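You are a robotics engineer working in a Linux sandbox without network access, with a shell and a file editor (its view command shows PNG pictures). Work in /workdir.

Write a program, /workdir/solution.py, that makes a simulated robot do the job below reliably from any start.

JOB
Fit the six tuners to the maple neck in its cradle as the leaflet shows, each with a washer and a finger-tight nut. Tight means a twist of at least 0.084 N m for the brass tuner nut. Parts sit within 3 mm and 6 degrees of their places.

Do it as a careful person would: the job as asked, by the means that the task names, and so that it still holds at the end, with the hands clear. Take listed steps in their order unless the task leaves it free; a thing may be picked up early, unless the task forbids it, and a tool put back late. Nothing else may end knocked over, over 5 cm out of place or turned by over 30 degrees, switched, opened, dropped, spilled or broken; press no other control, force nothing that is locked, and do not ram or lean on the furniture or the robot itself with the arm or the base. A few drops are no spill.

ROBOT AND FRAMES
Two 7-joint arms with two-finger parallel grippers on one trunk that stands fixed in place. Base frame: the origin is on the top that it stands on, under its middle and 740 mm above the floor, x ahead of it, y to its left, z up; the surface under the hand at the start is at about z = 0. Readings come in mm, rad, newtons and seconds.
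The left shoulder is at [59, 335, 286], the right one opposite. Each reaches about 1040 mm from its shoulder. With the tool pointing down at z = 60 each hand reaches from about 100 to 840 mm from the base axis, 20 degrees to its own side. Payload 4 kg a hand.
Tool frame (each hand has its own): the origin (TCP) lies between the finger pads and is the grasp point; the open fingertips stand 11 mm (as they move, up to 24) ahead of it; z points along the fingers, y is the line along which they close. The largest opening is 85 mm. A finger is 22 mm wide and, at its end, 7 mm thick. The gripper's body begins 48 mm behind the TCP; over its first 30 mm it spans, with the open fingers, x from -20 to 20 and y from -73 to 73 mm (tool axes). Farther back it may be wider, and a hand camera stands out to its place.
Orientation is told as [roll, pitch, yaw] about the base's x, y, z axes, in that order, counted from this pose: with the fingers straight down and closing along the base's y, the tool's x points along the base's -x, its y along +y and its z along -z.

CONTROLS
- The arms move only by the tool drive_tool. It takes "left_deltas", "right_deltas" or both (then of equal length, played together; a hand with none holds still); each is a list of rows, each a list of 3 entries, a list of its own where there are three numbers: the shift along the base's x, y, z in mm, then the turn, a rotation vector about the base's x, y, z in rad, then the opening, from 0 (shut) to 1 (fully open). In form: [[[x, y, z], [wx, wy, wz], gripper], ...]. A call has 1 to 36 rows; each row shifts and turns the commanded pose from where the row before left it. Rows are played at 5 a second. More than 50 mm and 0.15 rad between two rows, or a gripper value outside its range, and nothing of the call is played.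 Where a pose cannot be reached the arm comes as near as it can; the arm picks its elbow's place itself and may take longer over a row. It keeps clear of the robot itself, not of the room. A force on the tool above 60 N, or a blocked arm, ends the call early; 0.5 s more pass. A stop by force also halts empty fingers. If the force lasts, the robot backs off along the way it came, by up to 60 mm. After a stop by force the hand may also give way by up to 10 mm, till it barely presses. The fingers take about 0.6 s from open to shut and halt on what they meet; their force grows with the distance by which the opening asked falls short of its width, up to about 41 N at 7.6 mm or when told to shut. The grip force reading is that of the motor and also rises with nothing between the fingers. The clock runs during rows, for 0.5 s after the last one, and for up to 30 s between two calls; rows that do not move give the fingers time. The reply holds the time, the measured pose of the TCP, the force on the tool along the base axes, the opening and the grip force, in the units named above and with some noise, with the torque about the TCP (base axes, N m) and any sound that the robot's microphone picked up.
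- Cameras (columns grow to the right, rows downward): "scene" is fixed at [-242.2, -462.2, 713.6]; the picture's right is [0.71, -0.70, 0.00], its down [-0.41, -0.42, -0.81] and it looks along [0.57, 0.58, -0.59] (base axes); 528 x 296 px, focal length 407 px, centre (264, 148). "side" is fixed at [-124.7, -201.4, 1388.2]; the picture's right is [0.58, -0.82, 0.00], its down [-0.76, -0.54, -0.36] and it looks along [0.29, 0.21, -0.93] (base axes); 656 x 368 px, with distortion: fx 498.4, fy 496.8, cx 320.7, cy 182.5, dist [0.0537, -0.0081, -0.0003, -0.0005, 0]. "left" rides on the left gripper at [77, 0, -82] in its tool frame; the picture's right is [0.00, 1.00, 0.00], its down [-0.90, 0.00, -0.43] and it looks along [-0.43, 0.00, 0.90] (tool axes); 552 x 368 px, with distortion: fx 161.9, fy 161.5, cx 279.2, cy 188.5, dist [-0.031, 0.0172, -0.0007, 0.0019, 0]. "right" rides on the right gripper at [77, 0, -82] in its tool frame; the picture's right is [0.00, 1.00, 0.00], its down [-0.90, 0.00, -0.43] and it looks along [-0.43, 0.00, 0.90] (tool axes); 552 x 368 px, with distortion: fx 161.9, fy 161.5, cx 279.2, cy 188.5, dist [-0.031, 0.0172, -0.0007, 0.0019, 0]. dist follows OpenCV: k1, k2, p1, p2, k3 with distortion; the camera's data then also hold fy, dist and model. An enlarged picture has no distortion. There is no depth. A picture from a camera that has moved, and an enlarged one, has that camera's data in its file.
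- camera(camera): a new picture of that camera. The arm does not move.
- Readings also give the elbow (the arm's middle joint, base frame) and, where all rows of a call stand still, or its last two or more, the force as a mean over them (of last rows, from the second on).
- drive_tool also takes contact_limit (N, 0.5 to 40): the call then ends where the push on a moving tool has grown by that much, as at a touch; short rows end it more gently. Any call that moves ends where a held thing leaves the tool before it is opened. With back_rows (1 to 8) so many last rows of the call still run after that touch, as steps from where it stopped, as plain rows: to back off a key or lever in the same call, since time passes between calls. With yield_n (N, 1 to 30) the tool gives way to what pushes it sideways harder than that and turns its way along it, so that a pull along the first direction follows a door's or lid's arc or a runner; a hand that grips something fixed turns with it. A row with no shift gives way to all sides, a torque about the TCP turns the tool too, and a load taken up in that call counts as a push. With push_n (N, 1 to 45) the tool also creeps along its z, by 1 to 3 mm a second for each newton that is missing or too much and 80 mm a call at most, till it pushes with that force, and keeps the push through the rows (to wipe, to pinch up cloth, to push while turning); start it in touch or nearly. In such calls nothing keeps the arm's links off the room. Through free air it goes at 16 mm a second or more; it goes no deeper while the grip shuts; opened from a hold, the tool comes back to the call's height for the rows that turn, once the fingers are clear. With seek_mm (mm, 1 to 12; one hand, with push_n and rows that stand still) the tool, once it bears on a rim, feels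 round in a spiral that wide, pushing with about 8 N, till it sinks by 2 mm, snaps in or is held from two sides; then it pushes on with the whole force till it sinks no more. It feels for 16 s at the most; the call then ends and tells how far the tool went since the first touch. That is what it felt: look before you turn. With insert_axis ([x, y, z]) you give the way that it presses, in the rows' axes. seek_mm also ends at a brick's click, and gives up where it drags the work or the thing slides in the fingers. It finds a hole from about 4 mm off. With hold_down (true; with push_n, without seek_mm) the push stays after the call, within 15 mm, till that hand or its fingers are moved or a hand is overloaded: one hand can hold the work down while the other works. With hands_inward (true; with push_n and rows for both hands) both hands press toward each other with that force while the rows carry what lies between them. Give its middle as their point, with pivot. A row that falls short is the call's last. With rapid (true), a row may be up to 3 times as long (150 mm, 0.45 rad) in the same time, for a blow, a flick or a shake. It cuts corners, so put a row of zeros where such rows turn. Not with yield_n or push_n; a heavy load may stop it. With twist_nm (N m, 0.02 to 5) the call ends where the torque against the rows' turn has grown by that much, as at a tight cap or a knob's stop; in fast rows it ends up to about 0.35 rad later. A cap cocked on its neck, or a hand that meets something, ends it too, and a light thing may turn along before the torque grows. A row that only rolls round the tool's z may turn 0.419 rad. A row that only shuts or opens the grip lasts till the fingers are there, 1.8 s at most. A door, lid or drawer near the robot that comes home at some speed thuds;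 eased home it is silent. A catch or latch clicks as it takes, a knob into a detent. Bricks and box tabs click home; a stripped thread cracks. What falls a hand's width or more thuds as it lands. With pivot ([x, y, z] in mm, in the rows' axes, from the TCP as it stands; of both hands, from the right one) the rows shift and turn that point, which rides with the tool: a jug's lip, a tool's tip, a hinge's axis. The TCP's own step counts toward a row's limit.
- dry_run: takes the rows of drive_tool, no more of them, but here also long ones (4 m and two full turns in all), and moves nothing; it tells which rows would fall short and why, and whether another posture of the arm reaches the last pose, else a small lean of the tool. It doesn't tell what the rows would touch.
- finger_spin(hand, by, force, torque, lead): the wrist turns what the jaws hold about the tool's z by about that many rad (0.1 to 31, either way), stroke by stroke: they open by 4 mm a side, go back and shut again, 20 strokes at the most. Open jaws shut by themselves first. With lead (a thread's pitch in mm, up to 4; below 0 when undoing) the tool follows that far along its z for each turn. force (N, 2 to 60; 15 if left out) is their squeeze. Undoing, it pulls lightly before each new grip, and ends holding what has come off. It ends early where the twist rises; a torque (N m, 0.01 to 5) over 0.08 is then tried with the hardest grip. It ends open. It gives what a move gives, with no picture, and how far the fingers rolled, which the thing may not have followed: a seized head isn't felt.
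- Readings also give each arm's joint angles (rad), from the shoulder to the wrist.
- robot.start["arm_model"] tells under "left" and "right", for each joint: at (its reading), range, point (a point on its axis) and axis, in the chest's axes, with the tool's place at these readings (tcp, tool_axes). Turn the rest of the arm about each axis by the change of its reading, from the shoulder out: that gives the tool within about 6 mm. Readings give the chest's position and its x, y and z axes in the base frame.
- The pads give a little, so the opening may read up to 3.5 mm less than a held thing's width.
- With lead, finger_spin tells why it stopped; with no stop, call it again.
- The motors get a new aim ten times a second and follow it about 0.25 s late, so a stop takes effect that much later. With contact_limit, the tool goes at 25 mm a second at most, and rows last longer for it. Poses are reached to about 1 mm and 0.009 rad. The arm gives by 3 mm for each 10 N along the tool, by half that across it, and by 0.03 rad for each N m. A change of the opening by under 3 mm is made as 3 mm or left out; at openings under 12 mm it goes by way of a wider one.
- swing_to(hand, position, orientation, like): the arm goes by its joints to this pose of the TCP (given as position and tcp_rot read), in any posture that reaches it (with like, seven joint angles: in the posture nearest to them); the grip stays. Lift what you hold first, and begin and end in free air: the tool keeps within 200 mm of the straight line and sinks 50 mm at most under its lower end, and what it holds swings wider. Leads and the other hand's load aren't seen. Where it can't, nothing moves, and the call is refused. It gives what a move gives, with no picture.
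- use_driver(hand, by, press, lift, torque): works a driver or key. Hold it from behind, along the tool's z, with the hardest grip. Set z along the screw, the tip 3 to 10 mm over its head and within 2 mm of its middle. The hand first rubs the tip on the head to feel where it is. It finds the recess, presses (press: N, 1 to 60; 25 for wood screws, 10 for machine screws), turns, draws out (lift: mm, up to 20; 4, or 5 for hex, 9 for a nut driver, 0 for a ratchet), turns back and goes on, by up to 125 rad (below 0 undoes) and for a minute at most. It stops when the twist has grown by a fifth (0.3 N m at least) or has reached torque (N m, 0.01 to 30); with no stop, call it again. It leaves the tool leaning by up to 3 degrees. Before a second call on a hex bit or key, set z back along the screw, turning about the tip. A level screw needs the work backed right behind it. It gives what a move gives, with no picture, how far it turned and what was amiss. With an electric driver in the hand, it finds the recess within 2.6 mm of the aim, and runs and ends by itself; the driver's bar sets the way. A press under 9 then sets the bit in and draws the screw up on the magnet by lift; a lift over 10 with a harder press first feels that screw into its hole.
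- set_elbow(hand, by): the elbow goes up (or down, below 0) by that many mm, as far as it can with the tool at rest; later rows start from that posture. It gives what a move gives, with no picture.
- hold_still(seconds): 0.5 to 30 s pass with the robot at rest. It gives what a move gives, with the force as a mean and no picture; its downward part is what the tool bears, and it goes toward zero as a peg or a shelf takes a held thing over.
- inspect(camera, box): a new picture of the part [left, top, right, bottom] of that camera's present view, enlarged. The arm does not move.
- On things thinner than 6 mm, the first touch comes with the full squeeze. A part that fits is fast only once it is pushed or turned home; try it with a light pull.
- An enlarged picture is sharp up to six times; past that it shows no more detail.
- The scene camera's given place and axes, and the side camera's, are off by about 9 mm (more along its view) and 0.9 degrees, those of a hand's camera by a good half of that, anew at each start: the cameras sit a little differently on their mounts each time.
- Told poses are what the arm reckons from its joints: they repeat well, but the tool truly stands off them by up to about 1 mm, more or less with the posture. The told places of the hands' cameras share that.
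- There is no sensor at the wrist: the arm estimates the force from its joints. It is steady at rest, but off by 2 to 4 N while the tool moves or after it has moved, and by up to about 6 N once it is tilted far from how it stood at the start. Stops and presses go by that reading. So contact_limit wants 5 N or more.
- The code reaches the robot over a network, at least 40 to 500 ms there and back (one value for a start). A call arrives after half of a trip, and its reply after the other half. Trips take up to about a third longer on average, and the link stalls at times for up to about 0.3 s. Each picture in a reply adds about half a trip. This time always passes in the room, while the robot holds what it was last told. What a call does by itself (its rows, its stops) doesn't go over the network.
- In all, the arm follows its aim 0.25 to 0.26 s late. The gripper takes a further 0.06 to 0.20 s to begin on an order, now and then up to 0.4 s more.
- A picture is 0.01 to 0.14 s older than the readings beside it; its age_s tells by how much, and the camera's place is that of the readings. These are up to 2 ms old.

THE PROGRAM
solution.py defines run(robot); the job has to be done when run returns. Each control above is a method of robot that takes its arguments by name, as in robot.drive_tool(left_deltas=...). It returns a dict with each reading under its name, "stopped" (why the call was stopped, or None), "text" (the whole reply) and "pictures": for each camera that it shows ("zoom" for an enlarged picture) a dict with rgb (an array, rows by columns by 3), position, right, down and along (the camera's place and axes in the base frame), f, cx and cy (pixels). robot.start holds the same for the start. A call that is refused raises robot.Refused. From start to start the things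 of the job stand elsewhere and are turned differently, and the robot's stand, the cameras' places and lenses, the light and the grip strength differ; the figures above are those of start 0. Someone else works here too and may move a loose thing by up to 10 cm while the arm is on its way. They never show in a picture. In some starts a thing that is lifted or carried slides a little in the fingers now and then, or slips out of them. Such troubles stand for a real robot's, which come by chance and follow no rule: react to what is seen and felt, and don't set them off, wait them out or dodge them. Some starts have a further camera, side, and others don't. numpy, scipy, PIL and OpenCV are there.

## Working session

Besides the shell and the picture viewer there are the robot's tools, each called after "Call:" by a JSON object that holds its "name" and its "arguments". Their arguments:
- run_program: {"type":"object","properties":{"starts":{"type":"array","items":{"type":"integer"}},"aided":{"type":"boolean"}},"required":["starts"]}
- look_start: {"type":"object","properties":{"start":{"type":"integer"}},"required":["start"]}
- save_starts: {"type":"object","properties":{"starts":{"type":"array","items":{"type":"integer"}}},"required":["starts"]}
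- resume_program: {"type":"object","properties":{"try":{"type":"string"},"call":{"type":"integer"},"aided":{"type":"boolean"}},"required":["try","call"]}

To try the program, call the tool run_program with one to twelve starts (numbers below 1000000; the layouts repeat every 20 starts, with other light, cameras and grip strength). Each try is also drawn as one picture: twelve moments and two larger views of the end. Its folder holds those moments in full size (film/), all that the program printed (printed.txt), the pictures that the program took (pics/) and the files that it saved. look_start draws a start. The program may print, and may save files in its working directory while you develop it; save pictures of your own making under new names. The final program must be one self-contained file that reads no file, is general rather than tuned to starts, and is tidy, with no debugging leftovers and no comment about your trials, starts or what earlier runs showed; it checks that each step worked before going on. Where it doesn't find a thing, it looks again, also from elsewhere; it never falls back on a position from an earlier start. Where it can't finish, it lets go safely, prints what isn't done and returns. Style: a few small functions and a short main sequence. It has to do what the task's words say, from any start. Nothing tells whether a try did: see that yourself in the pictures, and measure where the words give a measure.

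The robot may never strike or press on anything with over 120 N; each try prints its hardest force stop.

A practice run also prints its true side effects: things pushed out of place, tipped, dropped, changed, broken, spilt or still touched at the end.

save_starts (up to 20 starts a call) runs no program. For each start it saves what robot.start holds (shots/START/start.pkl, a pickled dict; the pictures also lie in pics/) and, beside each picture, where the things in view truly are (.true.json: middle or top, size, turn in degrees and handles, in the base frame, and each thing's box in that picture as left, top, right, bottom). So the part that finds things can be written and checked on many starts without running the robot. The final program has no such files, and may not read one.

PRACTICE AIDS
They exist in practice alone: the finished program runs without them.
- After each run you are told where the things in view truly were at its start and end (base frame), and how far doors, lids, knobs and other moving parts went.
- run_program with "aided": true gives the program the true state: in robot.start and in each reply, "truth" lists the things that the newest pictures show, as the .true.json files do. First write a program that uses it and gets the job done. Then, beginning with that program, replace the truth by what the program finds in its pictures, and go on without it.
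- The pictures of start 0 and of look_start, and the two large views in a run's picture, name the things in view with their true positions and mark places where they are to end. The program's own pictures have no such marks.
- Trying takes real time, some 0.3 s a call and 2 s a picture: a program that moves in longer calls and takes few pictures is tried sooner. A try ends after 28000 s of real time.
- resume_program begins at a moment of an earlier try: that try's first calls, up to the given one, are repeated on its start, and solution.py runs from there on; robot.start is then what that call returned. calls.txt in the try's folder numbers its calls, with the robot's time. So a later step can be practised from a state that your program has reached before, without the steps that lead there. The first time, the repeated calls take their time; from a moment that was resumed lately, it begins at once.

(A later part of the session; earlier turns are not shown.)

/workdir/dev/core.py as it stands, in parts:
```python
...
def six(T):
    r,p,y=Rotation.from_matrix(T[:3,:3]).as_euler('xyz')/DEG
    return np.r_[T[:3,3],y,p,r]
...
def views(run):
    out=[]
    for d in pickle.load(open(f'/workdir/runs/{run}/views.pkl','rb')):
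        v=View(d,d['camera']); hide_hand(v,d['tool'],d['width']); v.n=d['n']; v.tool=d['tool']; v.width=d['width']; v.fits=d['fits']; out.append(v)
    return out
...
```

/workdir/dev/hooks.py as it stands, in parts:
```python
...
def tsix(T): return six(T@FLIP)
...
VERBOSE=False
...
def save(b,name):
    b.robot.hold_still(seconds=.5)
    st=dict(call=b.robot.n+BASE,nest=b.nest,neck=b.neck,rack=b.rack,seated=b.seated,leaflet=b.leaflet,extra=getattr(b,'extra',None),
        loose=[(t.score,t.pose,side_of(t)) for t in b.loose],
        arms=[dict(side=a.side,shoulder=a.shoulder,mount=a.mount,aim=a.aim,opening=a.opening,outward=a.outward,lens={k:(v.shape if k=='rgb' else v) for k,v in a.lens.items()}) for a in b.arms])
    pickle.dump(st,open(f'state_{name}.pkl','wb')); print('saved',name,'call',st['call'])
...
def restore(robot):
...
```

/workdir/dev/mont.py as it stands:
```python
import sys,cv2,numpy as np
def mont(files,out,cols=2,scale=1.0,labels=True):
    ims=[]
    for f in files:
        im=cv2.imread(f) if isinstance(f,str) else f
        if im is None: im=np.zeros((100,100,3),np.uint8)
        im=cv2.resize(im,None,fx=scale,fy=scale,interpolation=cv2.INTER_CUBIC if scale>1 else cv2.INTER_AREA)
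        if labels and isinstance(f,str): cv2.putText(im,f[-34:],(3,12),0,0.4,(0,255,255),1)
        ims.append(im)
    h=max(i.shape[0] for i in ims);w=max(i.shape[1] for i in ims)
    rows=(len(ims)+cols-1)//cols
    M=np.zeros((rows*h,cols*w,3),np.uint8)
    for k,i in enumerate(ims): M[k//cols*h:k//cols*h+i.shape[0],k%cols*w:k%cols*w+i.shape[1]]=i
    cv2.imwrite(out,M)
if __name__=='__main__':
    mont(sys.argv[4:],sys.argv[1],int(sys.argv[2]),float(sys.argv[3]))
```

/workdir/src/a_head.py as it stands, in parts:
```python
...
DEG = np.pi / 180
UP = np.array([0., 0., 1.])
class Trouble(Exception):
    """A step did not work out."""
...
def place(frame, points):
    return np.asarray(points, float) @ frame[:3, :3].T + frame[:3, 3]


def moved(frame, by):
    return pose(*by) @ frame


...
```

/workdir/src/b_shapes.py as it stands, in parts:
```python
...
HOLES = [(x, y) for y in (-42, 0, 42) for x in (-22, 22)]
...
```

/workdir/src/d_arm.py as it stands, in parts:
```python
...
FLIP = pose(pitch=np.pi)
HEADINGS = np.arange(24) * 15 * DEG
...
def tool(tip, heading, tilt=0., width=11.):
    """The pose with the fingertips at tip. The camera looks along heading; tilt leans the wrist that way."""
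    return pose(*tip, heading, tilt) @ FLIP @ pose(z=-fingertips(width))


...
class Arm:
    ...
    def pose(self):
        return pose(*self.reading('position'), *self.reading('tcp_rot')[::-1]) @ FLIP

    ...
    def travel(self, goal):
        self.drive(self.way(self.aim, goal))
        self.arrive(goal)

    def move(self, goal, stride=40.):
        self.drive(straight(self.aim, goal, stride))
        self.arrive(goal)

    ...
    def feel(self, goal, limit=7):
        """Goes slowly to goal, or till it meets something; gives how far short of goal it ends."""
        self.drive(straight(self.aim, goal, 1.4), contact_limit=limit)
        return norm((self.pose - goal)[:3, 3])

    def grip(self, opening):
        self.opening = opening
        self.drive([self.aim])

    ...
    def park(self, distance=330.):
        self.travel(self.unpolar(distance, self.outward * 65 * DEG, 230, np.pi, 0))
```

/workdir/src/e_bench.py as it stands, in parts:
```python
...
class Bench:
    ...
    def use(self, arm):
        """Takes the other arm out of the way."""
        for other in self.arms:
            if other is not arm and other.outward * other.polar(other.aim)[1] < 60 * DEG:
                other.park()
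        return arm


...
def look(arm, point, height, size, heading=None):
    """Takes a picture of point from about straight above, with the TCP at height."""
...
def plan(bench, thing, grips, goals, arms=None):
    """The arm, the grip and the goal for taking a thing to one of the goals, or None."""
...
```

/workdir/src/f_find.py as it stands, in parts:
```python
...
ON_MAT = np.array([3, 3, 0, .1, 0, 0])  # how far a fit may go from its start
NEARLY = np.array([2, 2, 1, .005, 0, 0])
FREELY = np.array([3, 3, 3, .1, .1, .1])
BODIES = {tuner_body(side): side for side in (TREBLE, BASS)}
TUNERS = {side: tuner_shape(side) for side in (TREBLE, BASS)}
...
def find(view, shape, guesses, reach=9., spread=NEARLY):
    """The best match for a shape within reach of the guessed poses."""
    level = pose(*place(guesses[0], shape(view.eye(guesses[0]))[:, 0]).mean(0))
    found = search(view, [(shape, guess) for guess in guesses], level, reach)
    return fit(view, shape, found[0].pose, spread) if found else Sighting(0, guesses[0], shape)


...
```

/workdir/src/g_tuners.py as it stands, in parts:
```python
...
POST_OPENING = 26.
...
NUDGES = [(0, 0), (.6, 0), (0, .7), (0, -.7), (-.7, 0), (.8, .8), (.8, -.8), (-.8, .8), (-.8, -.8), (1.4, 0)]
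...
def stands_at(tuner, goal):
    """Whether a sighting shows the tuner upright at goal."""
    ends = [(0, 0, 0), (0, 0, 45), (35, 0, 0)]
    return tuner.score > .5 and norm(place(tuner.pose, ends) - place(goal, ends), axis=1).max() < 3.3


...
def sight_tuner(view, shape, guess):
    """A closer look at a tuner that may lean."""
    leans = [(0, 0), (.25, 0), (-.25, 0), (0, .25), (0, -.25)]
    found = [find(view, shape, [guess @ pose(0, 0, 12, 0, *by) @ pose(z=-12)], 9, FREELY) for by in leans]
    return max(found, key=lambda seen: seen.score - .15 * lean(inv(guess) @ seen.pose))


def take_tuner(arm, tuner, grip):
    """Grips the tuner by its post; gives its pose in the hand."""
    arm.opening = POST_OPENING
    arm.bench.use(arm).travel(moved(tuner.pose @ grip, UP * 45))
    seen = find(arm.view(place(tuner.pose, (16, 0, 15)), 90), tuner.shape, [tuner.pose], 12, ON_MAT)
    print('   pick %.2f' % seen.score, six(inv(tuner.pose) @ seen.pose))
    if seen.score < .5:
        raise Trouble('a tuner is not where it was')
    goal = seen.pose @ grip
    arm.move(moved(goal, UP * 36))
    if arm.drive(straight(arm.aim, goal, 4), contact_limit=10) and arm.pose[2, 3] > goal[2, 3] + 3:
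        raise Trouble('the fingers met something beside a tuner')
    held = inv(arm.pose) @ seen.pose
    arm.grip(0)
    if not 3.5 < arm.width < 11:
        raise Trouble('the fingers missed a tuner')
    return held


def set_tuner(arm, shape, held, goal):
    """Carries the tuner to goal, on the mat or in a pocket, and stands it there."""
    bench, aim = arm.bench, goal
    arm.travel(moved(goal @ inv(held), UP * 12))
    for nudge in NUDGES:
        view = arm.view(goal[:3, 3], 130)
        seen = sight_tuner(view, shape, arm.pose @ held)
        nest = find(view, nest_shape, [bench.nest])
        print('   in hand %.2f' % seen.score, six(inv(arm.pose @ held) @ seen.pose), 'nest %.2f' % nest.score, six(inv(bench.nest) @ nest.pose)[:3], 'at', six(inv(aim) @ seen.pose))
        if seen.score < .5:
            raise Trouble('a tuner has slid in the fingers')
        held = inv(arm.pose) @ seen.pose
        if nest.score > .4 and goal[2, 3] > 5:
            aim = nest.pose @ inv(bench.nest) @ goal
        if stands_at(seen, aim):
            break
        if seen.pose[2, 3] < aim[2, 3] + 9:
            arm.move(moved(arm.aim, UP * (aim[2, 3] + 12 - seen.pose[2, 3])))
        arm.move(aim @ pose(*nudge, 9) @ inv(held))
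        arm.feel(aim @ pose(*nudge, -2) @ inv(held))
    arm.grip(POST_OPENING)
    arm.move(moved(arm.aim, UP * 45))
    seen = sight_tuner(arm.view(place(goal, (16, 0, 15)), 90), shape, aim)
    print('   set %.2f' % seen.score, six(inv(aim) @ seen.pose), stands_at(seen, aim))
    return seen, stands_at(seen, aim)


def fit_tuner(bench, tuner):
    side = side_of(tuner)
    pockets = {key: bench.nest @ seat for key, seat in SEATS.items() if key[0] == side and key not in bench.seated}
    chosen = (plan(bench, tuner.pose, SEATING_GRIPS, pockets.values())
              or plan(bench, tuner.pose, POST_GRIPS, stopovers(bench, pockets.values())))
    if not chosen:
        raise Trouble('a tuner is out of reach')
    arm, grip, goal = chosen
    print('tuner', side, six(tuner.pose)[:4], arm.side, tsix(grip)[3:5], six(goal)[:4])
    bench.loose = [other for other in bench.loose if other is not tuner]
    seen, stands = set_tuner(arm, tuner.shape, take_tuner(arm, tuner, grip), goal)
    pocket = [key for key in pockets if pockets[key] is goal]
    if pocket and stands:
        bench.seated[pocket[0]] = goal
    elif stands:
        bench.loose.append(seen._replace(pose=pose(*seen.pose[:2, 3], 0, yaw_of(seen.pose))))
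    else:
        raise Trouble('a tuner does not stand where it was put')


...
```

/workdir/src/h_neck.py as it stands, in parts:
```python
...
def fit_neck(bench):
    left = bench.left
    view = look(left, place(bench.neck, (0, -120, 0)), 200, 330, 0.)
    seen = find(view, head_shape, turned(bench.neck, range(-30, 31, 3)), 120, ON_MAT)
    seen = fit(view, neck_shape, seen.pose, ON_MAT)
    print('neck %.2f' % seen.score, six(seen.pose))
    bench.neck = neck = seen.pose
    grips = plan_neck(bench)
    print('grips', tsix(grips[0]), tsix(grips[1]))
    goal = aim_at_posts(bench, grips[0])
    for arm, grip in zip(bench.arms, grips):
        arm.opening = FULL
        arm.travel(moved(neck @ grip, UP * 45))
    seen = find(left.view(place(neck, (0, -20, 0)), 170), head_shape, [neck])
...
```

```bash
cd /workdir && cat dev/hooks.py dev/e1.py dev/build.py dev/core.py dev/show.py dev/geo.py dev/t9.py | cut -c1-220
```

```text
# ---- dev hooks
import pickle, time
np.set_printoptions(precision=2,suppress=True,linewidth=170)
LOG=[]
def six(T):
    r,p,y=Rotation.from_matrix(T[:3,:3]).as_euler('xyz')/DEG
    return np.r_[T[:3,3],y,p,r]
def tsix(T): return six(T@FLIP)
class Spy:
    def __init__(s,robot): s.r=robot; s.start=robot.start; s.Refused=robot.Refused; s.n=0; s.calls=[]
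    def __getattr__(s,name):
        def call(**kw):
            s.n+=1
            try: r=getattr(s.r,name)(**kw)
            except s.Refused as e: print(f'#{s.n} {name} REFUSED',e); raise
            s.calls.append((name,kw,r))
            extra=[l for l in r['text'].split('\n') if not l.startswith(('left_','right_','chest','t:','left joints','right joints'))]
            if name=='dry_run':
                if 'every row' not in r['text']: print(f'#{s.n} dry',list(r),r['text'][:150])
            elif name!='inspect' and (VERBOSE or any('changed by as much' not in e for e in extra)):
                hs=[h for h in('left','right') if h+'_deltas' in kw or kw.get('hand')==h] or ['left','right']
                print(f'#{s.n} {name}',{k:(len(v) if 'deltas' in k else v) for k,v in kw.items()},'t',r.get('t'),*[(h[0],r[h+'_position'],r[h+'_tcp_rot'],'F',r[h+'_force'],'T',r[h+'_torque'],'w',r[h+'_gripper_width'],r[h
            return r
        return call
VERBOSE=False
_view=Arm.view
def _v(self,point,size):
    v=_view(self,point,size); v.n=self.bench.robot.n; v.tool=self.pose; v.width=self.width; v.fits=[]; LOG.append(v); return v
Arm.view=_v
_fit=fit
def fit(view,shape,start,spread,*a,**k):
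    s=_fit(view,shape,start,spread,*a,**k)
    if hasattr(view,'fits'): view.fits.append((s.score,s.pose,shape(view.eye(s.pose)),shape.__qualname__.split('.')[0],start))
    return s
def dump(spy):
    out=[dict(n=v.n,rgb=np.round(np.exp(v.image)-20).astype('u1'),camera=v.camera,f=v.focal,cx=v.centre[0]+.5,cy=v.centre[1]+.5,free=np.packbits(v.free,1),tool=v.tool,width=v.width,fits=v.fits) for v in LOG]
    pickle.dump(out,open('views.pkl','wb'))
    pickle.dump([(n,k,{a:b for a,b in r.items() if a!='pictures'}) for n,k,r in spy.calls],open('calls.pkl','wb'))
def run(robot):
    spy=Spy(robot); t=time.time()
    try: main(spy)
    except Exception:
        import traceback; print(' | '.join(l.strip().split(', in ')[-1] for l in traceback.format_exc().split('\n') if l.startswith('  File') or l[:1].strip()))
    dump(spy); print('real',round(time.time()-t),'calls',spy.n)
import base64
def save(b,name):
    b.robot.hold_still(seconds=.5)
    st=dict(call=b.robot.n+BASE,nest=b.nest,neck=b.neck,rack=b.rack,seated=b.seated,leaflet=b.leaflet,extra=getattr(b,'extra',None),
        loose=[(t.score,t.pose,side_of(t)) for t in b.loose],
        arms=[dict(side=a.side,shoulder=a.shoulder,mount=a.mount,aim=a.aim,opening=a.opening,outward=a.outward,lens={k:(v.shape if k=='rgb' else v) for k,v in a.lens.items()}) for a in b.arms])
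    pickle.dump(st,open(f'state_{name}.pkl','wb')); print('saved',name,'call',st['call'])
BASE=0
def restore(robot):
    global BASE
    st=pickle.loads(base64.b64decode(STATE)); BASE=st['call']
    b=Bench.__new__(Bench); b.robot=robot; b.readings=robot.start
    for k in('nest','neck','rack','seated','leaflet','extra'): setattr(b,k,st[k])
    b.loose=[Sighting(s,p,TUNERS[d]) for s,p,d in st['loose']]
    arms=[]
    for d in st['arms']:
        a=Arm.__new__(Arm); a.__dict__.update(d); a.bench=b; a.lens['rgb']=np.zeros(a.lens['rgb'],'u1'); arms.append(a)
    b.left,b.right=b.arms=tuple(arms)
    return b
def main(robot):
    global VERBOSE
    b=Bench(robot)
    for arm in b.arms[::-1]:
        m=arm.mount; arm.park(); print(arm.side,arm.calibrate(),six(inv(m)@arm.mount))
    survey(b)
    print('nest',six(b.nest),'neck',six(b.neck),'rack',six(b.rack))
    fit_tuners(b)
    save(b,'tuners')
    VERBOSE=False
    fit_neck(b)
    VERBOSE=False
    save(b,'neck')
import glob,sys,base64,pickle
def text(extra=()):
    out=''.join(open(f).read() for f in sorted(glob.glob('/workdir/src/*.py')))
    for f in extra:
        if f.endswith('.pkl'):
            raw=open(f,'rb').read(); out+='\nSTATE=%r\n'%base64.b64encode(raw); print('resume at call',pickle.loads(raw)['call'])
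        else: out+='\n'+open(f).read()
    return out
if __name__=='__main__':
    open('/workdir/solution.py','w').write(text(sys.argv[1:]).rstrip()+'\n')
import sys; sys.path.insert(0,'/workdir/dev')
import build as _b, pickle, json, glob, time
exec(compile(_b.text(),'solution','exec'),globals())
from mont import mont
np.set_printoptions(precision=2,suppress=True,linewidth=170)
def six(T):
    r,p,y=Rotation.from_matrix(T[:3,:3]).as_euler('xyz')/DEG
    return np.r_[T[:3,3],y,p,r]
def rgb(view): return np.clip(np.exp(view.image)-20,0,255).astype('u1')
def draw(view,sights,scale=1.5,text='',gamma=.8):
    im=(255*(rgb(view)[...,::-1]/255)**gamma).astype('u1')
    im=cv2.resize(im,None,fx=scale,fy=scale,interpolation=cv2.INTER_CUBIC)
    for s in sights:
        px=view.pixels(s.pose,s.shape(view.eye(s.pose)))[:,0]
        for u in px:
            if abs(u).max()<3000: cv2.circle(im,tuple(int(a) for a in ((u+.5)*scale-.5)*16),16,(0,0,255),-1,cv2.LINE_AA,4)
        u=px.mean(0)*scale
        if abs(u).max()<3000: cv2.putText(im,'%.2f'%s.score,(int(u[0]),int(u[1])),0,.45,(255,255,0),1)
    cv2.putText(im,text,(3,14),0,.45,(0,255,255),1)
    return im
def views(run):
    out=[]
    for d in pickle.load(open(f'/workdir/runs/{run}/views.pkl','rb')):
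        v=View(d,d['camera']); hide_hand(v,d['tool'],d['width']); v.n=d['n']; v.tool=d['tool']; v.width=d['width']; v.fits=d['fits']; out.append(v)
    return out
def overlay(v,least=.3,scale=1.):
    S=[Sighting(s,p,(lambda e:lambda eye:e)(e)) for s,p,e,name,st in v.fits if s>least]
    im=draw(v,S,scale,'#%d'%v.n)
    c=cv2.findContours(cv2.resize(v.free,None,fx=scale,fy=scale,interpolation=0),cv2.RETR_LIST,cv2.CHAIN_APPROX_SIMPLE)[0]; cv2.drawContours(im,c,-1,(255,128,0),1)
    return im
from core import *
# show.py RUN cols scale least [call numbers or a-b]
run=sys.argv[1]; sel=set()
for a in sys.argv[5:]:
    sel|=set(range(int(a.split('-')[0]),int(a.split('-')[-1])+1))
mont([overlay(v,float(sys.argv[4]),float(sys.argv[3])) for v in views(run) if not sel or v.n in sel],'/workdir/view/a.png',int(sys.argv[2]),1)
import numpy as np, cv2, pickle, json
def axes(p): return np.array([p['right'],p['down'],p['along']],float)
def project(p,P):
    q=(np.asarray(P,float)-p['position'])@axes(p).T
    x,y=q[...,0]/q[...,2],q[...,1]/q[...,2]
    if 'dist' in p:
        k1,k2,p1,p2,k3=p['dist']; r2=x*x+y*y; s=1+k1*r2+k2*r2*r2+k3*r2**3
        x,y=x*s+2*p1*x*y+p2*(r2+2*x*x),y*s+p1*(r2+2*y*y)+2*p2*x*y
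    return np.stack([p['f']*x+p['cx'],p.get('fy',p['f'])*y+p['cy']],-1),q[...,2]
def ortho(p,x0,x1,y0,y1,z,res):
    # picture with up=+x, left=+y
    X,Y=np.meshgrid(np.arange(x1,x0,-res),np.arange(y1,y0,-res),indexing='ij')
    uv,d=project(p,np.stack([X,Y,np.full_like(X,z)],-1))
    uv[d<1]=-99
    return cv2.remap(p['rgb'],uv[...,0].astype('f4')-.5,uv[...,1].astype('f4')-.5,cv2.INTER_LINEAR),X,Y
def truth(s):
    seen={}
    for c in ['scene','side','left','right']:
        try: d=json.load(open(f'/workdir/shots/{s}/pics/000_{c}.true.json'))
        except: continue
        for t in d['things']: seen[(t['name'],tuple(t['centre']))]=t
    return list(seen.values())
def start(s): return pickle.load(open(f'/workdir/shots/{s}/start.pkl','rb'))
def grid(p,x0,x1,y0,y1,z,res=0.125,step=10):
    im,X,Y=ortho(p,float(x0),x1,float(y0),y1,z,res); im=im[...,::-1].copy()
    for x in range(int(np.ceil(x0/step))*step,int(x1),step):
        r=int((x1-x)/res); cv2.line(im,(0,r),(12,r),(0,255,255),1); cv2.putText(im,str(x),(14,r+4),0,.35,(0,255,255),1)
        for y in range(int(np.ceil(y0/step))*step,int(y1),step): cv2.circle(im,(int((y1-y)/res),r),1,(0,0,255),-1)
    for y in range(int(np.ceil(y0/step))*step,int(y1),step):
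        c=int((y1-y)/res); cv2.line(im,(c,0),(c,12),(0,255,255),1); cv2.putText(im,str(y),(c-10,24),0,.35,(0,255,255),1)
    return im
def log(run): return pickle.load(open(f'/workdir/runs/{run}/log.pkl','rb'))
from core import *
for run in('012_start17','012_start0','011_start17'):
    for v in views(run):
        if v.tool[2,3]>110 or (run[:3]=='011' and not 95<v.n<120): continue
        for s,p,e,name,st in v.fits:
            if name=='tuner_shape':
                side=1 if e[:20,0,1].mean()>0 else -1
                if lean(p)>.1: p=pose(*p[:3,3],yaw_of(p))
                f=sight_tuner(v,TUNERS[side],p); print(run,v.n,v.width,'%.2f %.2f'%(s,f.score),six(f.pose),six(inv(v.tool@FLIP)@f.pose)[[0,1,2,4,5]])
```

```bash
cd /workdir && cat > dev/t11.py <<'E'
from core import *
KEPT=np.array([2,2,.2,.1,.003,.003])
for run in('012_start17','012_start0'):
    prev=99
    for v in views(run):
        if v.tool[2,3]>110: continue
        fs=[f for f in v.fits if f[3]=='tuner_shape']
        if v.width<12 and prev>12 and fs:
            s,p,e,name,st=fs[0]
            side=1 if e[:20,0,1].mean()>0 else -1
            k=find(v,TUNERS[side],[st],9,KEPT); f=sight_tuner(v,TUNERS[side],st)
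            print(run,v.n,v.width,'%.2f %.2f'%(k.score,f.score),six(inv(v.tool@FLIP)@k.pose),six(inv(k.pose)@f.pose))
        prev=v.width
E
cd dev && python3 t11.py | cut -c1-200
```

```text
012_start17 59 9.3 0.76 0.73 [   0.77   -0.14  -37.02 -179.67   -0.1     0.12] [-0.1  -0.06  0.83  0.06  1.19 -0.17]
012_start0 59 9.2 0.62 0.58 [ -3.98  -0.14 -38.98 179.2  -14.79   0.19] [-0.74 -0.08  1.87  0.11  4.32 -0.3 ]
```

```bash
cd /workdir && python3 - <<'E'
import re
s=open('src/g_tuners.py').read()
a=s.index('def set_tuner'); b=s.index('def fit_tuner(')
s=s[:a]+'''def sight_held(view, shape, guess):
    """A look at a tuner in the fingers, which may have slid."""
    kept, slid = find(view, shape, [guess], 9, UPRIGHT), sight_tuner(view, shape, guess)
    return slid if slid.score > kept.score + .06 else kept


def set_tuner(arm, shape, held, goal):
    """Carries the tuner to goal, on the mat or in a pocket, and stands it there."""
    bench, aim = arm.bench, goal
    arm.travel(moved(goal @ inv(held), UP * 12))
    for nudge in NUDGES:
        view = arm.view(goal[:3, 3], 130)
        seen = sight_held(view, shape, arm.pose @ held)
        nest = find(view, nest_shape, [bench.nest])
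        print('   in hand %.2f' % seen.score, six(inv(arm.pose @ held) @ seen.pose), 'nest %.2f' % nest.score, six(inv(bench.nest) @ nest.pose)[:3])
        if seen.score < .45:
            raise Trouble('a tuner has slid in the fingers')
        held = inv(arm.pose) @ seen.pose
        if nest.score > .4 and goal[2, 3] > 5:
            aim = nest.pose @ inv(bench.nest) @ goal
        arm.move(aim @ pose(*nudge, 9) @ inv(held))
        short = arm.feel(aim @ pose(*nudge, -2) @ inv(held))
        print('   short %.1f' % short)
        if short < 4.8:
            break
        arm.move(moved(arm.aim, UP * 6))
    arm.grip(POST_OPENING)
    arm.move(moved(arm.aim, UP * 45))
    seen = sight_tuner(arm.view(place(goal, (16, 0, 15)), 90), shape, aim)
    print('   set %.2f' % seen.score, six(inv(aim) @ seen.pose), stands_at(seen, aim))
    return seen, stands_at(seen, aim)


'''+s[b:]
open('src/g_tuners.py','w').write(s)
s=open('src/f_find.py').read()
s=s.replace("FREELY =","UPRIGHT = np.array([2, 2, .2, .1, .003, .003])\nFREELY =")
open('src/f_find.py','w').write(s)
E
python3 dev/build.py dev/hooks.py dev/e1.py
```

```text
(no output)
```

Call:
{"name": "run_program", "arguments": {"starts": [3,17,2], "aided": true}}

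```text
start 3: the program ran to its end; ended at 401 s after 180 calls; force stops 0; side effects: none; picture: runs/013_start3/film.png
truly, at the start (base frame, mm): fretted maple neck middle [467.0, 45.0, 15.0], turned -88.0 degrees; bass side tuner middle [156.0, 302.0, 22.0], turned -153.0 degrees; tuner washer middle [346.0, 80.0, 21.0], turned -90.0 degrees; bass side tuner middle [260.0, 443.0, 22.0], turned 57.0 degrees; tuner washer middle [346.0, 40.0, 21.0], turned -90.0 degrees; bass side tuner middle [148.0, 583.0, 22.0], turned 91.0 degrees; tuner washer middle [346.0, 0.0, 21.0], turned -90.0 degrees; treble side tuner middle [374.0, 438.0, 22.0], turned -14.0 degrees; tuner washer middle [346.0, -40.0, 21.0], turned -90.0 degrees; treble side tuner middle [358.0, 190.0, 22.0], turned -47.0 degrees; tuner washer middle [346.0, -80.0, 21.0], turned -90.0 degrees; treble side tuner middle [300.0, 546.0, 22.0], turned 172.0 degrees; tuner washer middle [346.0, -120.0, 21.0], turned -90.0 degrees; brass tuner nut middle [388.0, 80.0, 23.0], turned -90.0 degrees; brass tuner nut middle [388.0, 40.0, 23.0], turned -90.0 degrees; brass tuner nut middle [388.0, 0.0, 23.0], turned -90.0 degrees
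truly, at the end (base frame, mm): fretted maple neck middle [257.0, 18.0, 40.0], turned -90.0 degrees; bass side tuner middle [296.0, 202.0, 36.0], turned -90.0 degrees; tuner washer middle [346.0, 80.0, 21.0], turned -90.0 degrees; bass side tuner middle [296.0, 243.0, 36.0], turned -91.0 degrees; tuner washer middle [346.0, 40.0, 21.0], turned -90.0 degrees; bass side tuner middle [296.0, 285.0, 36.0], turned -90.0 degrees; tuner washer middle [346.0, 0.0, 21.0], turned -90.0 degrees; treble side tuner middle [217.0, 244.0, 36.0], turned -90.0 degrees; tuner washer middle [346.0, -40.0, 21.0], turned -90.0 degrees; treble side tuner middle [217.0, 201.0, 36.0], turned -90.0 degrees; tuner washer middle [346.0, -80.0, 21.0], turned -90.0 degrees; treble side tuner middle [218.0, 285.0, 36.0], turned -90.0 degrees; tuner washer middle [346.0, -120.0, 21.0], turned -90.0 degrees; brass tuner nut middle [388.0, 80.0, 23.0], turned -90.0 degrees; brass tuner nut middle [388.0, 40.0, 23.0], turned -90.0 degrees; brass tuner nut middle [388.0, 0.0, 23.0], turned -90.0 degrees
, 'pictures'] right hand would fall short: row 18, 19, 20 (row 18: the arm would meet the robot's body; short by 8.0 mm and 0.0 rad; another posture of the arm reac
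tuner -1 [151.54 319.88   0.   -62.21] right [-165.  -15.] [279.17 206.22  14.     0.04]
   pick 0.55 [ 1.07 -0.99  0.   -0.62  0.    0.  ]
   in hand 0.51 [ 0.3  -0.2   1.02  0.35  0.32 -1.06] nest 0.65 [ 0.63 -0.96 -0.  ]
   short 2.7
   set 0.56 [-0.94 -0.26 -0.65 -0.05  0.02 -0.03] True
tuner -1 [272.02 430.38   0.   147.99] left [135.  -9.] [279.14 248.22  14.     0.04]
   pick 0.64 [ 0.17 -0.32  0.   -0.3   0.    0.  ]
   in hand 0.64 [-0.83  0.87  0.11 -0.3   3.    3.09] nest 0.74 [ 0.01 -1.11  0.57]
   short 2.0
   set 0.59 [ 0.55 -0.5  -0.42  0.63 -0.37 -0.97] True
tuner 1 [ 374.29  456.41    0.   -104.27] left [180.   9.] [ 235.14  248.19   14.   -179.96]
   pick 0.71 [ 0.52 -0.11  0.   -0.26  0.    0.  ]
   in hand 0.74 [ 0.15 -0.09  0.06  0.88 -0.05 -0.03] nest 0.79 [-0.51 -0.38  0.24]
   short 2.1
   set 0.77 [-0.4  -0.15  0.54 -0.11  0.38  0.04] True
tuner 1 [301.1  528.83   0.    81.24] left [-165.   15.] [ 235.11  290.19   14.   -179.96]
   pick 0.62 [0.01 0.36 0.   0.29 0.   0.  ]
   in hand 0.68 [-0.16  0.14  0.05  0.02 -0.05  0.07] nest 0.65 [-0.63 -1.02  0.34]
   short 1.8
   set 0.67 [-0.57 -0.32 -0.06 -0.11  0.1  -0.09] True
tuner -1 [ 165.5  580.     0.  -179.4] left [180.  -9.] [279.11 290.22  14.     0.04]
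   pick 0.74 [0.8  0.41 0.   0.48 0.   0.  ]
   in hand 0.68 [-0.35  0.94  0.14 -0.81 -0.03  0.  ] nest 0.56 [ 0.61 -0.6   0.13]
   short 2.0
   set 0.74 [-0.17 -0.22  0.3  -0.17 -0.06  0.2 ] True
saved tuners call 155
neck 0.85 [460.66 275.28  14.5    1.43   0.     0.  ]
grips [  0.  -23.5   5.1 -90.   10.    0. ] [  -0.   -440.     14.89   90.     -0.      0.  ]
   seat 0.64 [ 0.52  0.63 -0.74 -0.02  0.03 -0.1 ] True
   seat 0.75 [ 0.28 -0.23  0.22  0.47 -0.18  0.01] True
   seat 0.73 [ 0.12  0.37  0.31 -0.11 -0.21 -0.16] True
   seat 0.68 [-0.04  1.98  1.72 -1.51  0.03  0.72] True
   seat 0.73 [ 0.17 -0.14  0.85 -0.4   0.11  0.16] True
   seat 0.74 [ 0.31 -0.19  1.1  -0.31 -0.02  0.39] True
nest 0.75 [-0.24 -0.06  0.41 -0.03  0.    0.  ]
neck near 0.91 [460.66 275.21  14.97   1.59   0.     0.  ]
in hand 0.87 [ 0.01 -0.08  0.16  0.03  0.15 -0.05]
down [-0.26 -0.42 20.06 -0.01  0.15 -0.17]
in hand 0.89 [-0.05 -0.    0.03  0.04 -0.04  0.32]
down [-0.   -0.43  0.07  0.04  0.11  0.1 ]
set 0.72 [ 0.02 -0.39 -0.21 -0.04  0.28  0.09]
saved neck call 180
real 187 calls 180

start 17: the program ran to its end; ended at 187 s after 100 calls; force stops 0; side effects: none; picture: runs/013_start17/film.png
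truly, at the start (base frame, mm): fretted maple neck middle [417.0, 298.0, 15.0], turned -90.0 degrees; bass side tuner middle [297.0, 463.0, 22.0], turned -67.0 degrees; tuner washer middle [288.0, 364.0, 21.0], turned -86.0 degrees; bass side tuner middle [305.0, 645.0, 22.0], turned -68.0 degrees; tuner washer middle [290.0, 325.0, 21.0], turned -86.0 degrees; bass side tuner middle [194.0, 759.0, 22.0], turned 104.0 degrees; tuner washer middle [293.0, 285.0, 21.0], turned -86.0 degrees; treble side tuner middle [63.0, 588.0, 22.0], turned 118.0 degrees; tuner washer middle [295.0, 245.0, 21.0], turned -86.0 degrees; treble side tuner middle [278.0, 766.0, 22.0], turned 83.0 degrees; tuner washer middle [298.0, 205.0, 21.0], turned -86.0 degrees; treble side tuner middle [343.0, 901.0, 22.0], turned -64.0 degrees; tuner washer middle [300.0, 165.0, 21.0], turned -86.0 degrees; brass tuner nut middle [329.0, 367.0, 23.0], turned -86.0 degrees; brass tuner nut middle [332.0, 327.0, 23.0], turned -86.0 degrees; brass tuner nut middle [335.0, 287.0, 23.0], turned -86.0 degrees
truly, at the end (base frame, mm): fretted maple neck middle [417.0, 298.0, 15.0], turned -90.0 degrees; bass side tuner middle [247.0, 502.0, 36.0], turned -90.0 degrees; tuner washer middle [288.0, 364.0, 21.0], turned -86.0 degrees; bass side tuner middle [247.0, 543.0, 36.0], turned -90.0 degrees; tuner washer middle [290.0, 325.0, 21.0], turned -86.0 degrees; bass side tuner middle [246.0, 585.0, 36.0], turned -90.0 degrees; tuner washer middle [293.0, 285.0, 21.0], turned -86.0 degrees; treble side tuner middle [168.0, 544.0, 36.0], turned -90.0 degrees; tuner washer middle [295.0, 245.0, 21.0], turned -86.0 degrees; treble side tuner middle [317.0, 709.0, 22.0], turned 86.0 degrees; tuner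 washer middle [298.0, 205.0, 21.0], turned -86.0 degrees; treble side tuner middle [343.0, 901.0, 22.0], turned -64.0 degrees; tuner washer middle [300.0, 165.0, 21.0], turned -86.0 degrees; brass tuner nut middle [329.0, 367.0, 23.0], turned -86.0 degrees; brass tuner nut middle [332.0, 327.0, 23.0], turned -86.0 degrees; brass tuner nut middle [335.0, 287.0, 23.0], turned -86.0 degrees
right True [ 2.08 -0.23 -0.49  0.28 -0.1  -0.08]
left True [-0.1   0.42 -6.47 -0.4  -0.05  0.35]
nest [207.55 546.34  20.     0.16   0.     0.  ] neck [419.13 526.46  14.5    0.17   0.     0.  ] rack [315.67 265.04  21.6    3.77   0.     0.  ]
tuner -1 [280.67 460.3   -0.    21.48] left [180.  -0.] [229.67 504.79  14.     0.14]
   pick 0.75 [-1.28 -0.37  0.    1.29  0.    0.  ]
   in hand 0.75 [-0.18 -0.    0.26  0.19 -0.08 -0.04] nest 0.68 [-0.94  0.21 -0.39]
   short 2.5
   set 0.73 [ 0.64  0.04  0.98  0.47  0.   -0.45] True
tuner -1 [288.36 640.63  -0.    22.84] left [180.  -0.] [229.57 546.79  14.     0.14]
   pick 0.71 [-0.35  2.06  0.   -0.4   0.    0.  ]
   in hand 0.73 [-0.4   0.46  0.18 -0.77 -0.08  0.01] nest 0.80 [-0.58 -0.25  0.21]
   short 1.9
   set 0.77 [ 0.42  0.24  0.8  -0.08  0.16 -0.16] True
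tuner 1 [ 49.33 575.96   0.    28.76] left [180.  -0.] [ 185.57  546.68   14.   -179.86]
   pick 0.68 [-0.2  -0.4   0.   -0.68  0.    0.  ]
   in hand 0.77 [ 0.27 -0.53  0.04  0.38 -0.09 -0.09] nest 0.77 [-1.36  0.25  0.23]
   short 2.1
   set 0.81 [-0.2  -0.33  0.13  0.32 -0.12  0.07] True
tuner -1 [ 212.35  759.64    0.   -166.2 ] left [180.  -0.] [229.46 588.79  14.     0.14]
   pick 0.74 [ 1.49  0.57  0.   -0.04  0.    0.  ]
   in hand 0.77 [-0.07  0.68  0.1  -0.54 -0.07  0.07] nest 0.61 [-0.58 -0.21  0.06]
   short 2.0
   set 0.75 [ 0.09 -0.26  0.52 -0.34  0.14  0.17] True
tuner 1 [261.   764.88   0.    -6.13] left [180.  -0.] [ 185.46  588.68   14.   -179.86]
   pick 0.00 [ 5.94  9.64  0.   -0.13  0.    0.  ]
Traceback (most recent call last): | run | main | fit_tuners | fit_tuner | take_tuner | <run_path>.Trouble: a tuner is not where it was
real 79 calls 100

start 2: the program ran to its end; ended at 288 s after 158 calls; force stops 0; side effects: none; picture: runs/013_start2/film.png
truly, at the start (base frame, mm): fretted maple neck middle [371.0, 273.0, 15.0], turned -91.0 degrees; bass side tuner middle [125.0, 690.0, 22.0], turned -101.0 degrees; tuner washer middle [249.0, 440.0, 21.0], turned -93.0 degrees; bass side tuner middle [282.0, 821.0, 22.0], turned -79.0 degrees; tuner washer middle [247.0, 400.0, 21.0], turned -93.0 degrees; bass side tuner middle [272.0, 513.0, 22.0], turned 125.0 degrees; tuner washer middle [245.0, 360.0, 21.0], turned -93.0 degrees; treble side tuner middle [-38.0, 663.0, 22.0], turned -58.0 degrees; tuner washer middle [242.0, 320.0, 21.0], turned -93.0 degrees; treble side tuner middle [242.0, 673.0, 22.0], turned 22.0 degrees; tuner washer middle [240.0, 280.0, 21.0], turned -93.0 degrees; treble side tuner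 middle [167.0, 822.0, 22.0], turned 161.0 degrees; tuner washer middle [238.0, 240.0, 21.0], turned -93.0 degrees; brass tuner nut middle [291.0, 438.0, 23.0], turned -93.0 degrees; brass tuner nut middle [289.0, 398.0, 23.0], turned -93.0 degrees; brass tuner nut middle [287.0, 358.0, 23.0], turned -93.0 degrees
truly, at the end (base frame, mm): fretted maple neck middle [157.0, 318.0, 40.0], turned -90.0 degrees; bass side tuner middle [196.0, 585.0, 36.0], turned -89.0 degrees; tuner washer middle [249.0, 440.0, 21.0], turned -93.0 degrees; bass side tuner middle [196.0, 501.0, 36.0], turned -90.0 degrees; tuner washer middle [247.0, 400.0, 21.0], turned -93.0 degrees; bass side tuner middle [196.0, 543.0, 36.0], turned -90.0 degrees; tuner washer middle [245.0, 360.0, 21.0], turned -93.0 degrees; treble side tuner middle [117.0, 543.0, 36.0], turned -91.0 degrees; tuner washer middle [242.0, 320.0, 21.0], turned -93.0 degrees; treble side tuner middle [117.0, 585.0, 36.0], turned -91.0 degrees; tuner washer middle [240.0, 280.0, 21.0], turned -93.0 degrees; treble side tuner middle [117.0, 501.0, 36.0], turned -90.0 degrees; tuner washer middle [238.0, 240.0, 21.0], turned -93.0 degrees; brass tuner nut middle [291.0, 438.0, 23.0], turned -93.0 degrees; brass tuner nut middle [289.0, 398.0, 23.0], turned -93.0 degrees; brass tuner nut middle [287.0, 358.0, 23.0], turned -93.0 degrees
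 hand 0.74 [-0.41 -0.49  1.02  0.02 -0.42 -0.04] nest 0.80 [-0.96 -0.19  0.24]
   short 1.9
   set 0.72 [-0.35 -0.08  0.46  0.32  0.17 -0.11] True
tuner -1 [107.97 695.82   0.   -10.8 ] left [180.  -0.] [179.32 588.08  14.     0.04]
   pick 0.70 [ 0.34 -0.22  0.    0.3   0.    0.  ]
   in hand 0.69 [ 0.08 -0.12 -0.02 -0.25 -0.02  0.04] nest 0.55 [-0.49  0.09  0.05]
   short 2.6
   set 0.77 [-0.08  0.18  0.74 -0.01  0.19 -0.1 ] True
tuner 1 [232.41 686.89   0.   -68.32] left [180.  -0.] [ 135.32  588.04   14.   -179.96]
   pick 0.69 [-0.25 -0.55  0.    0.69  0.    0.  ]
   in hand 0.73 [ 0.58  0.33  0.13  0.36 -0.1   0.11] nest 0.62 [-0.6  -0.07  0.2 ]
   short 2.3
   set 0.79 [ 0.38 -0.06  0.33 -0.5  -0.16  0.2 ] True
tuner 1 [ -24.54  674.25   -0.   -148.65] left [180.   9.] [ 135.35  546.04   14.   -179.96]
   pick 0.67 [ 0.34 -0.23  0.    0.75  0.    0.  ]
   in hand 0.78 [-1.35 -0.33  0.12  0.02 -0.08 -0.01] nest 0.72 [-0.7  -0.27  0.13]
   short 2.1
   set 0.76 [-0.01  0.1   0.22 -0.19 -0.14  0.31] True
tuner 1 [164.2  804.     0.    71.41] left [-165.   15.] [ 135.38  504.04   14.   -179.96]
   pick 0.75 [-0.55 -0.56  0.   -0.16  0.    0.  ]
   in hand 0.77 [-0.11 -0.01 -0.03 -0.17  0.   -0.  ] nest 0.59 [-1.33 -0.4  -0.13]
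   short 2.3
   set 0.74 [-0.23  0.43  0.03  0.11  0.15 -0.12] True
tuner -1 [263.43 821.14   0.    10.28] left [180.  -9.] [179.38 504.08  14.     0.04]
   pick 0.69 [-0.16 -0.69  0.    0.64  0.    0.  ]
   in hand 0.65 [ 0.58 -0.98  0.31 -0.19 -0.07 -0.03] nest 0.60 [-1.05  0.21  0.4 ]
   short 1.9
   set 0.74 [ 0.54  0.1   0.11 -0.01 -0.06  0.18] True
saved tuners call 133
neck 0.85 [373.18 502.04  14.5   -0.87   0.     0.  ]
grips [ -0.   -19.74   4.31 -90.    -5.     0.  ] [  -0.   -440.     14.89  -90.     -0.      0.  ]
   seat 0.64 [ 0.26 -0.63  1.02  0.86 -0.1  -0.38] True
   seat 0.67 [-0.13 -0.96  0.79  1.   -0.18 -0.41] True
   seat 0.74 [ 0.09 -0.49  0.76 -0.33 -0.1  -0.03] True
   seat 0.62 [ 0.17  1.35  1.37 -1.44  0.02  0.25] True
   seat 0.66 [-0.44  0.99  0.99 -1.54  0.03  0.88] True
   seat 0.74 [ 0.87  0.51 -0.5  -0.32 -0.26  0.28] True
nest 0.76 [-1.09 -0.13  0.45 -0.03  0.    0.  ]
neck near 0.89 [374.03 502.36  14.95  -1.01   0.     0.  ]
in hand 0.86 [-0.3  -0.18 -0.3   0.05  0.21 -0.4 ]
down [-0.35  0.11 20.53 -0.08  0.5   0.28]
in hand 0.84 [-0.05  0.02  0.04  0.   -0.01  0.21]
down [ 0.15  0.41 -0.03 -0.18  0.26  0.2 ]
set 0.73 [-0.18  0.15 -0.04  0.01 -0.07 -0.02]
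saved neck call 158
real 119 calls 158
```

```bash
cd /workdir && cat > src/i_rings.py <<'E'


# ---------------------------------------------------------------- washers and nuts

Kind = namedtuple('Kind', 'name shape size height depth peg')
WASHERS = Kind('washer', washer_shape, 16., 1.6, 3.5, (-21, 0))
NUTS = Kind('nut', nut_shape, 13., 6., 4., (21, 4.4))
POST_TOP, THREAD_TOP = 19.5, 8.  # above the headstock's face
IN_FINGERS = np.array([2, 1, .3, .03, .01, .003])


def pegs(bench, kind):
    x, z = kind.peg
    return [bench.rack @ pose(x, y, z) for y in range(-100, 101, 40)]


def ring_grips(kind):
    return [tool((0, 0, -kind.depth), heading, tilt * DEG, kind.size)
            for heading in HEADINGS[::4] for tilt in (0, 5, -5, 10, -10, 15, -15, 20, -20)]


def take_ring(arm, kind, ring, grip):
    """Picks a washer or a nut up; gives its pose in the hand."""
    arm.opening = kind.size + 11
    arm.bench.use(arm).travel(moved(ring @ grip, UP * 22))
    seen = find(arm.view(ring[:3, 3], 50), kind.shape, [ring], 9, ON_MAT)
    print('   pick %.2f' % seen.score, six(inv(ring) @ seen.pose))
    if seen.score < .5:
        raise Trouble(f'a {kind.name} is not where it was')
    goal = seen.pose @ grip
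    arm.move(moved(goal, UP * 12))
    arm.feel(goal)
    held = inv(arm.pose) @ seen.pose
    arm.grip(0)
    print('   width', arm.width, six(inv(grip) @ inv(held)))
    if abs(arm.width - kind.size) > 3.5:
        raise Trouble(f'the fingers missed a {kind.name}')
    return held


def put_ring(arm, kind, held, goal, stop):
    """Lowers a held washer or nut over a post, to stop mm above its goal on the headstock."""
    bench = arm.bench
    arm.travel(moved(goal @ inv(held), UP * (POST_TOP + 14)))
    view = arm.view(place(goal, (0, 0, 20)), 110)
    seen = find(view, kind.shape, [arm.pose @ held], 6, IN_FINGERS)
    neck = find(view, posts_shape, [bench.neck])
    print('   in hand %.2f' % seen.score, six(inv(arm.pose @ held) @ seen.pose), 'neck %.2f' % neck.score, six(inv(bench.neck) @ neck.pose))
    held = inv(arm.pose) @ seen.pose
    aim = neck.pose @ inv(bench.neck) @ goal @ inv(held)
    arm.move(moved(aim, UP * (POST_TOP + 3)))
    short = arm.feel(moved(aim, UP * stop))
    print('   short %.1f' % short, six(inv(aim @ held) @ arm.pose @ held))
    return held
E
cat > dev/e2.py <<'E'
def main(robot):
    global VERBOSE
    b=restore(robot); VERBOSE=True
    for arm in b.arms: arm.park()
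    view=look(b.right,b.rack[:3,3],200,260)
    s=find(view,rack_shape,[b.rack],9,ON_MAT); print('rack',s.score,six(s.pose)); b.rack=s.pose
    for kind in (WASHERS,NUTS):
      for i in range(2):
        ring=pegs(b,kind)[i]
        goals=[b.neck@pose(*HOLES[i],kind.height,h) for h in HEADINGS]
        arm,grip,goal=plan(b,ring,ring_grips(kind),goals)
        print(kind.name,arm.side,tsix(grip),six(goal))
        held=take_ring(arm,kind,ring,grip)
        put_ring(arm,kind,held,goal,2.5 if kind is WASHERS else 0)
        arm.view(goal[:3,3],50)
        if kind is NUTS:
            save(b,'nut'); return
        arm.grip(kind.size+11)
        arm.move(moved(arm.aim,UP*30))
        s=find(arm.view(goal[:3,3],50),kind.shape,[goal],6,FREELY); print('   set %.2f'%s.score,six(inv(goal)@s.pose))
E
python3 dev/build.py dev/hooks.py runs/013_start3/state_neck.pkl dev/e2.py; tail -3 runs/013_start3/calls.txt | cut -c1-200
```

```text
resume at call 180
178 399.2 s drive_tool
179 399.4 s inspect
180 400.7 s hold_still
```

Call:
{"name": "resume_program", "arguments": {"try": "013_start3", "call": 180, "aided": true}}

```text
start 3: the program ran to its end; ended at 497 s after 48 calls; force stops 0; side effects: tn nut5 is still touched; picture: runs/014_start3/film.png
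truly, at the start (base frame, mm): fretted maple neck middle [467.0, 45.0, 15.0], turned -88.0 degrees; bass side tuner middle [156.0, 302.0, 22.0], turned -153.0 degrees; tuner washer middle [346.0, 80.0, 21.0], turned -90.0 degrees; bass side tuner middle [260.0, 443.0, 22.0], turned 57.0 degrees; tuner washer middle [346.0, 40.0, 21.0], turned -90.0 degrees; bass side tuner middle [148.0, 583.0, 22.0], turned 91.0 degrees; tuner washer middle [346.0, 0.0, 21.0], turned -90.0 degrees; treble side tuner middle [374.0, 438.0, 22.0], turned -14.0 degrees; tuner washer middle [346.0, -40.0, 21.0], turned -90.0 degrees; treble side tuner middle [358.0, 190.0, 22.0], turned -47.0 degrees; tuner washer middle [346.0, -80.0, 21.0], turned -90.0 degrees; treble side tuner middle [300.0, 546.0, 22.0], turned 172.0 degrees; tuner washer middle [346.0, -120.0, 21.0], turned -90.0 degrees; brass tuner nut middle [388.0, 80.0, 23.0], turned -90.0 degrees; brass tuner nut middle [388.0, 40.0, 23.0], turned -90.0 degrees; brass tuner nut middle [388.0, 0.0, 23.0], turned -90.0 degrees
truly, at the end (base frame, mm): fretted maple neck middle [258.0, 18.0, 40.0], turned -90.0 degrees; bass side tuner middle [297.0, 202.0, 36.0], turned -90.0 degrees; tuner washer middle [346.0, 80.0, 21.0], turned -90.0 degrees; bass side tuner middle [296.0, 243.0, 36.0], turned -91.0 degrees; tuner washer middle [346.0, 40.0, 21.0], turned -90.0 degrees; bass side tuner middle [296.0, 285.0, 36.0], turned -90.0 degrees; tuner washer middle [346.0, 0.0, 21.0], turned -90.0 degrees; treble side tuner middle [218.0, 244.0, 36.0], turned -90.0 degrees; tuner washer middle [346.0, -40.0, 21.0], turned -90.0 degrees; treble side tuner middle [218.0, 201.0, 36.0], turned -90.0 degrees; tuner washer middle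 [279.0, 205.0, 40.0], turned -90.0 degrees; treble side tuner middle [218.0, 285.0, 36.0], turned -90.0 degrees; tuner washer middle [235.0, 206.0, 40.0], turned 17.0 degrees; brass tuner nut middle [388.0, 80.0, 23.0], turned -90.0 degrees; brass tuner nut middle [388.0, 40.0, 23.0], turned -90.0 degrees; brass tuner nut middle [388.0, 0.0, 23.0], turned -90.0 degrees
0.17], 'w', 16.0, 23.8) []
   short 1.0 [-0.2  -0.09  3.46  0.2  -0.04 -0.28]
#33 drive_tool {'left_deltas': 1} t 475.7 ('l', [281.6, 206.1, 65.3], [0.007, -0.003, -3.133], 'F', [0.3, -1.6, 1.0], 'T', [0.24, 0.12, 0.11], 'w', 26.9, 0.0) []
#34 drive_tool {'left_deltas': 1} t 476.6 ('l', [280.9, 206.1, 95.5], [0.007, -0.002, -3.133], 'F', [-0.3, -2.6, -1.0], 'T', [0.3, 0.02, -0.04], 'w', 26.9, 0.0) []
   set 0.65 [-0.18 -0.19  0.57 -1.01 -5.72  0.23]
nut left [ -2.09   0.    19.9  180.     5.     0.  ] [234.93 205.75  45.74 104.98  -0.16   0.25]
#37 drive_tool {'left_deltas': 13} t 480.6 ('l', [386.8, -119.8, 68.4], [0.005, 0.084, -3.138], 'F', [-0.2, -2.1, 1.3], 'T', [0.27, 0.0, 0.09], 'w', 24.2, 0.0) []
   pick 0.74 [-0.49  0.5   0.    0.91  0.    0.  ]
#39 drive_tool {'left_deltas': 1} t 481.8 ('l', [386.3, -119.5, 58.5], [0.007, 0.084, -3.123], 'F', [0.3, -2.0, 1.9], 'T', [0.22, 0.13, 0.16], 'w', 24.2, 0.2) []
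#40 drive_tool {'left_deltas': 9, 'contact_limit': 7} t 485.1 ('l', [385.6, -119.6, 46.8], [0.007, 0.084, -3.123], 'F', [0.9, -1.5, 2.8], 'T', [0.22, 0.22, 0.07], 'w', 24.2, 0.1) []
#41 drive_tool {'left_deltas': 1} t 486.2 ('l', [385.7, -119.6, 46.9], [0.007, 0.084, -3.123], 'F', [1.1, -1.5, 3.0], 'T', [0.22, 0.24, 0.07], 'w', 13.3, 24.0) []
   width 13.3 [-0.2   0.05 -0.92 -0.04 -0.19 -0.4 ]
#42 drive_tool {'left_deltas': 16} t 490.1 ('l', [235.6, 204.3, 101.4], [0.002, 0.089, -1.307], 'F', [0.2, -2.0, 1.6], 'T', [0.22, 0.2, -0.03], 'w', 13.3, 23.6) []
#43 drive_tool {'left_deltas': 1} t 491.0 ('l', [236.0, 202.8, 100.1], [0.009, 0.082, -1.309], 'F', [0.3, -1.8, 1.7], 'T', [0.28, 0.11, 0.05], 'w', 13.3, 23.4) []
   in hand 0.70 [ 0.07 -0.27  0.1   0.07  0.01  0.  ] neck 0.59 [-0.48  0.3   0.75  0.16  0.    0.  ]
#45 drive_tool {'left_deltas': 1} t 492.3 ('l', [234.7, 203.2, 89.3], [0.009, 0.083, -1.309], 'F', [0.4, -2.2, 2.3], 'T', [0.3, 0.17, 0.06], 'w', 13.3, 23.8) []
#46 drive_tool {'left_deltas': 17, 'contact_limit': 7} t 495.8 ('l', [235.5, 202.7, 74.9], [0.009, 0.083, -1.309], 'F', [0.4, -2.6, 2.9], 'T', [0.37, 0.1, 0.13], 'w', 13.3, 23.8) ['stopped in row 14 (left hand): contact']
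   short 7.8 [-0.97 -0.27  7.7  -0.12  0.23 -0.36]
#48 hold_still {'seconds': 0.5} t 497.2 ('l', [235.5, 202.7, 74.9], [0.009, 0.083, -1.309], 'F', [0.4, -2.6, 2.5], 'T', [0.37, 0.1, 0.13], 'w', 13.3, 23.4) ('r', [198.6, -628.7, 230.1], [-0.002, -0.002, 2.009], 'F', [0.5, 0.8, 0.6], 'T', [0.03, 0.05, 0.09], 'w', 85.0, 0.2) []
saved nut call 228
real 49 calls 48
```

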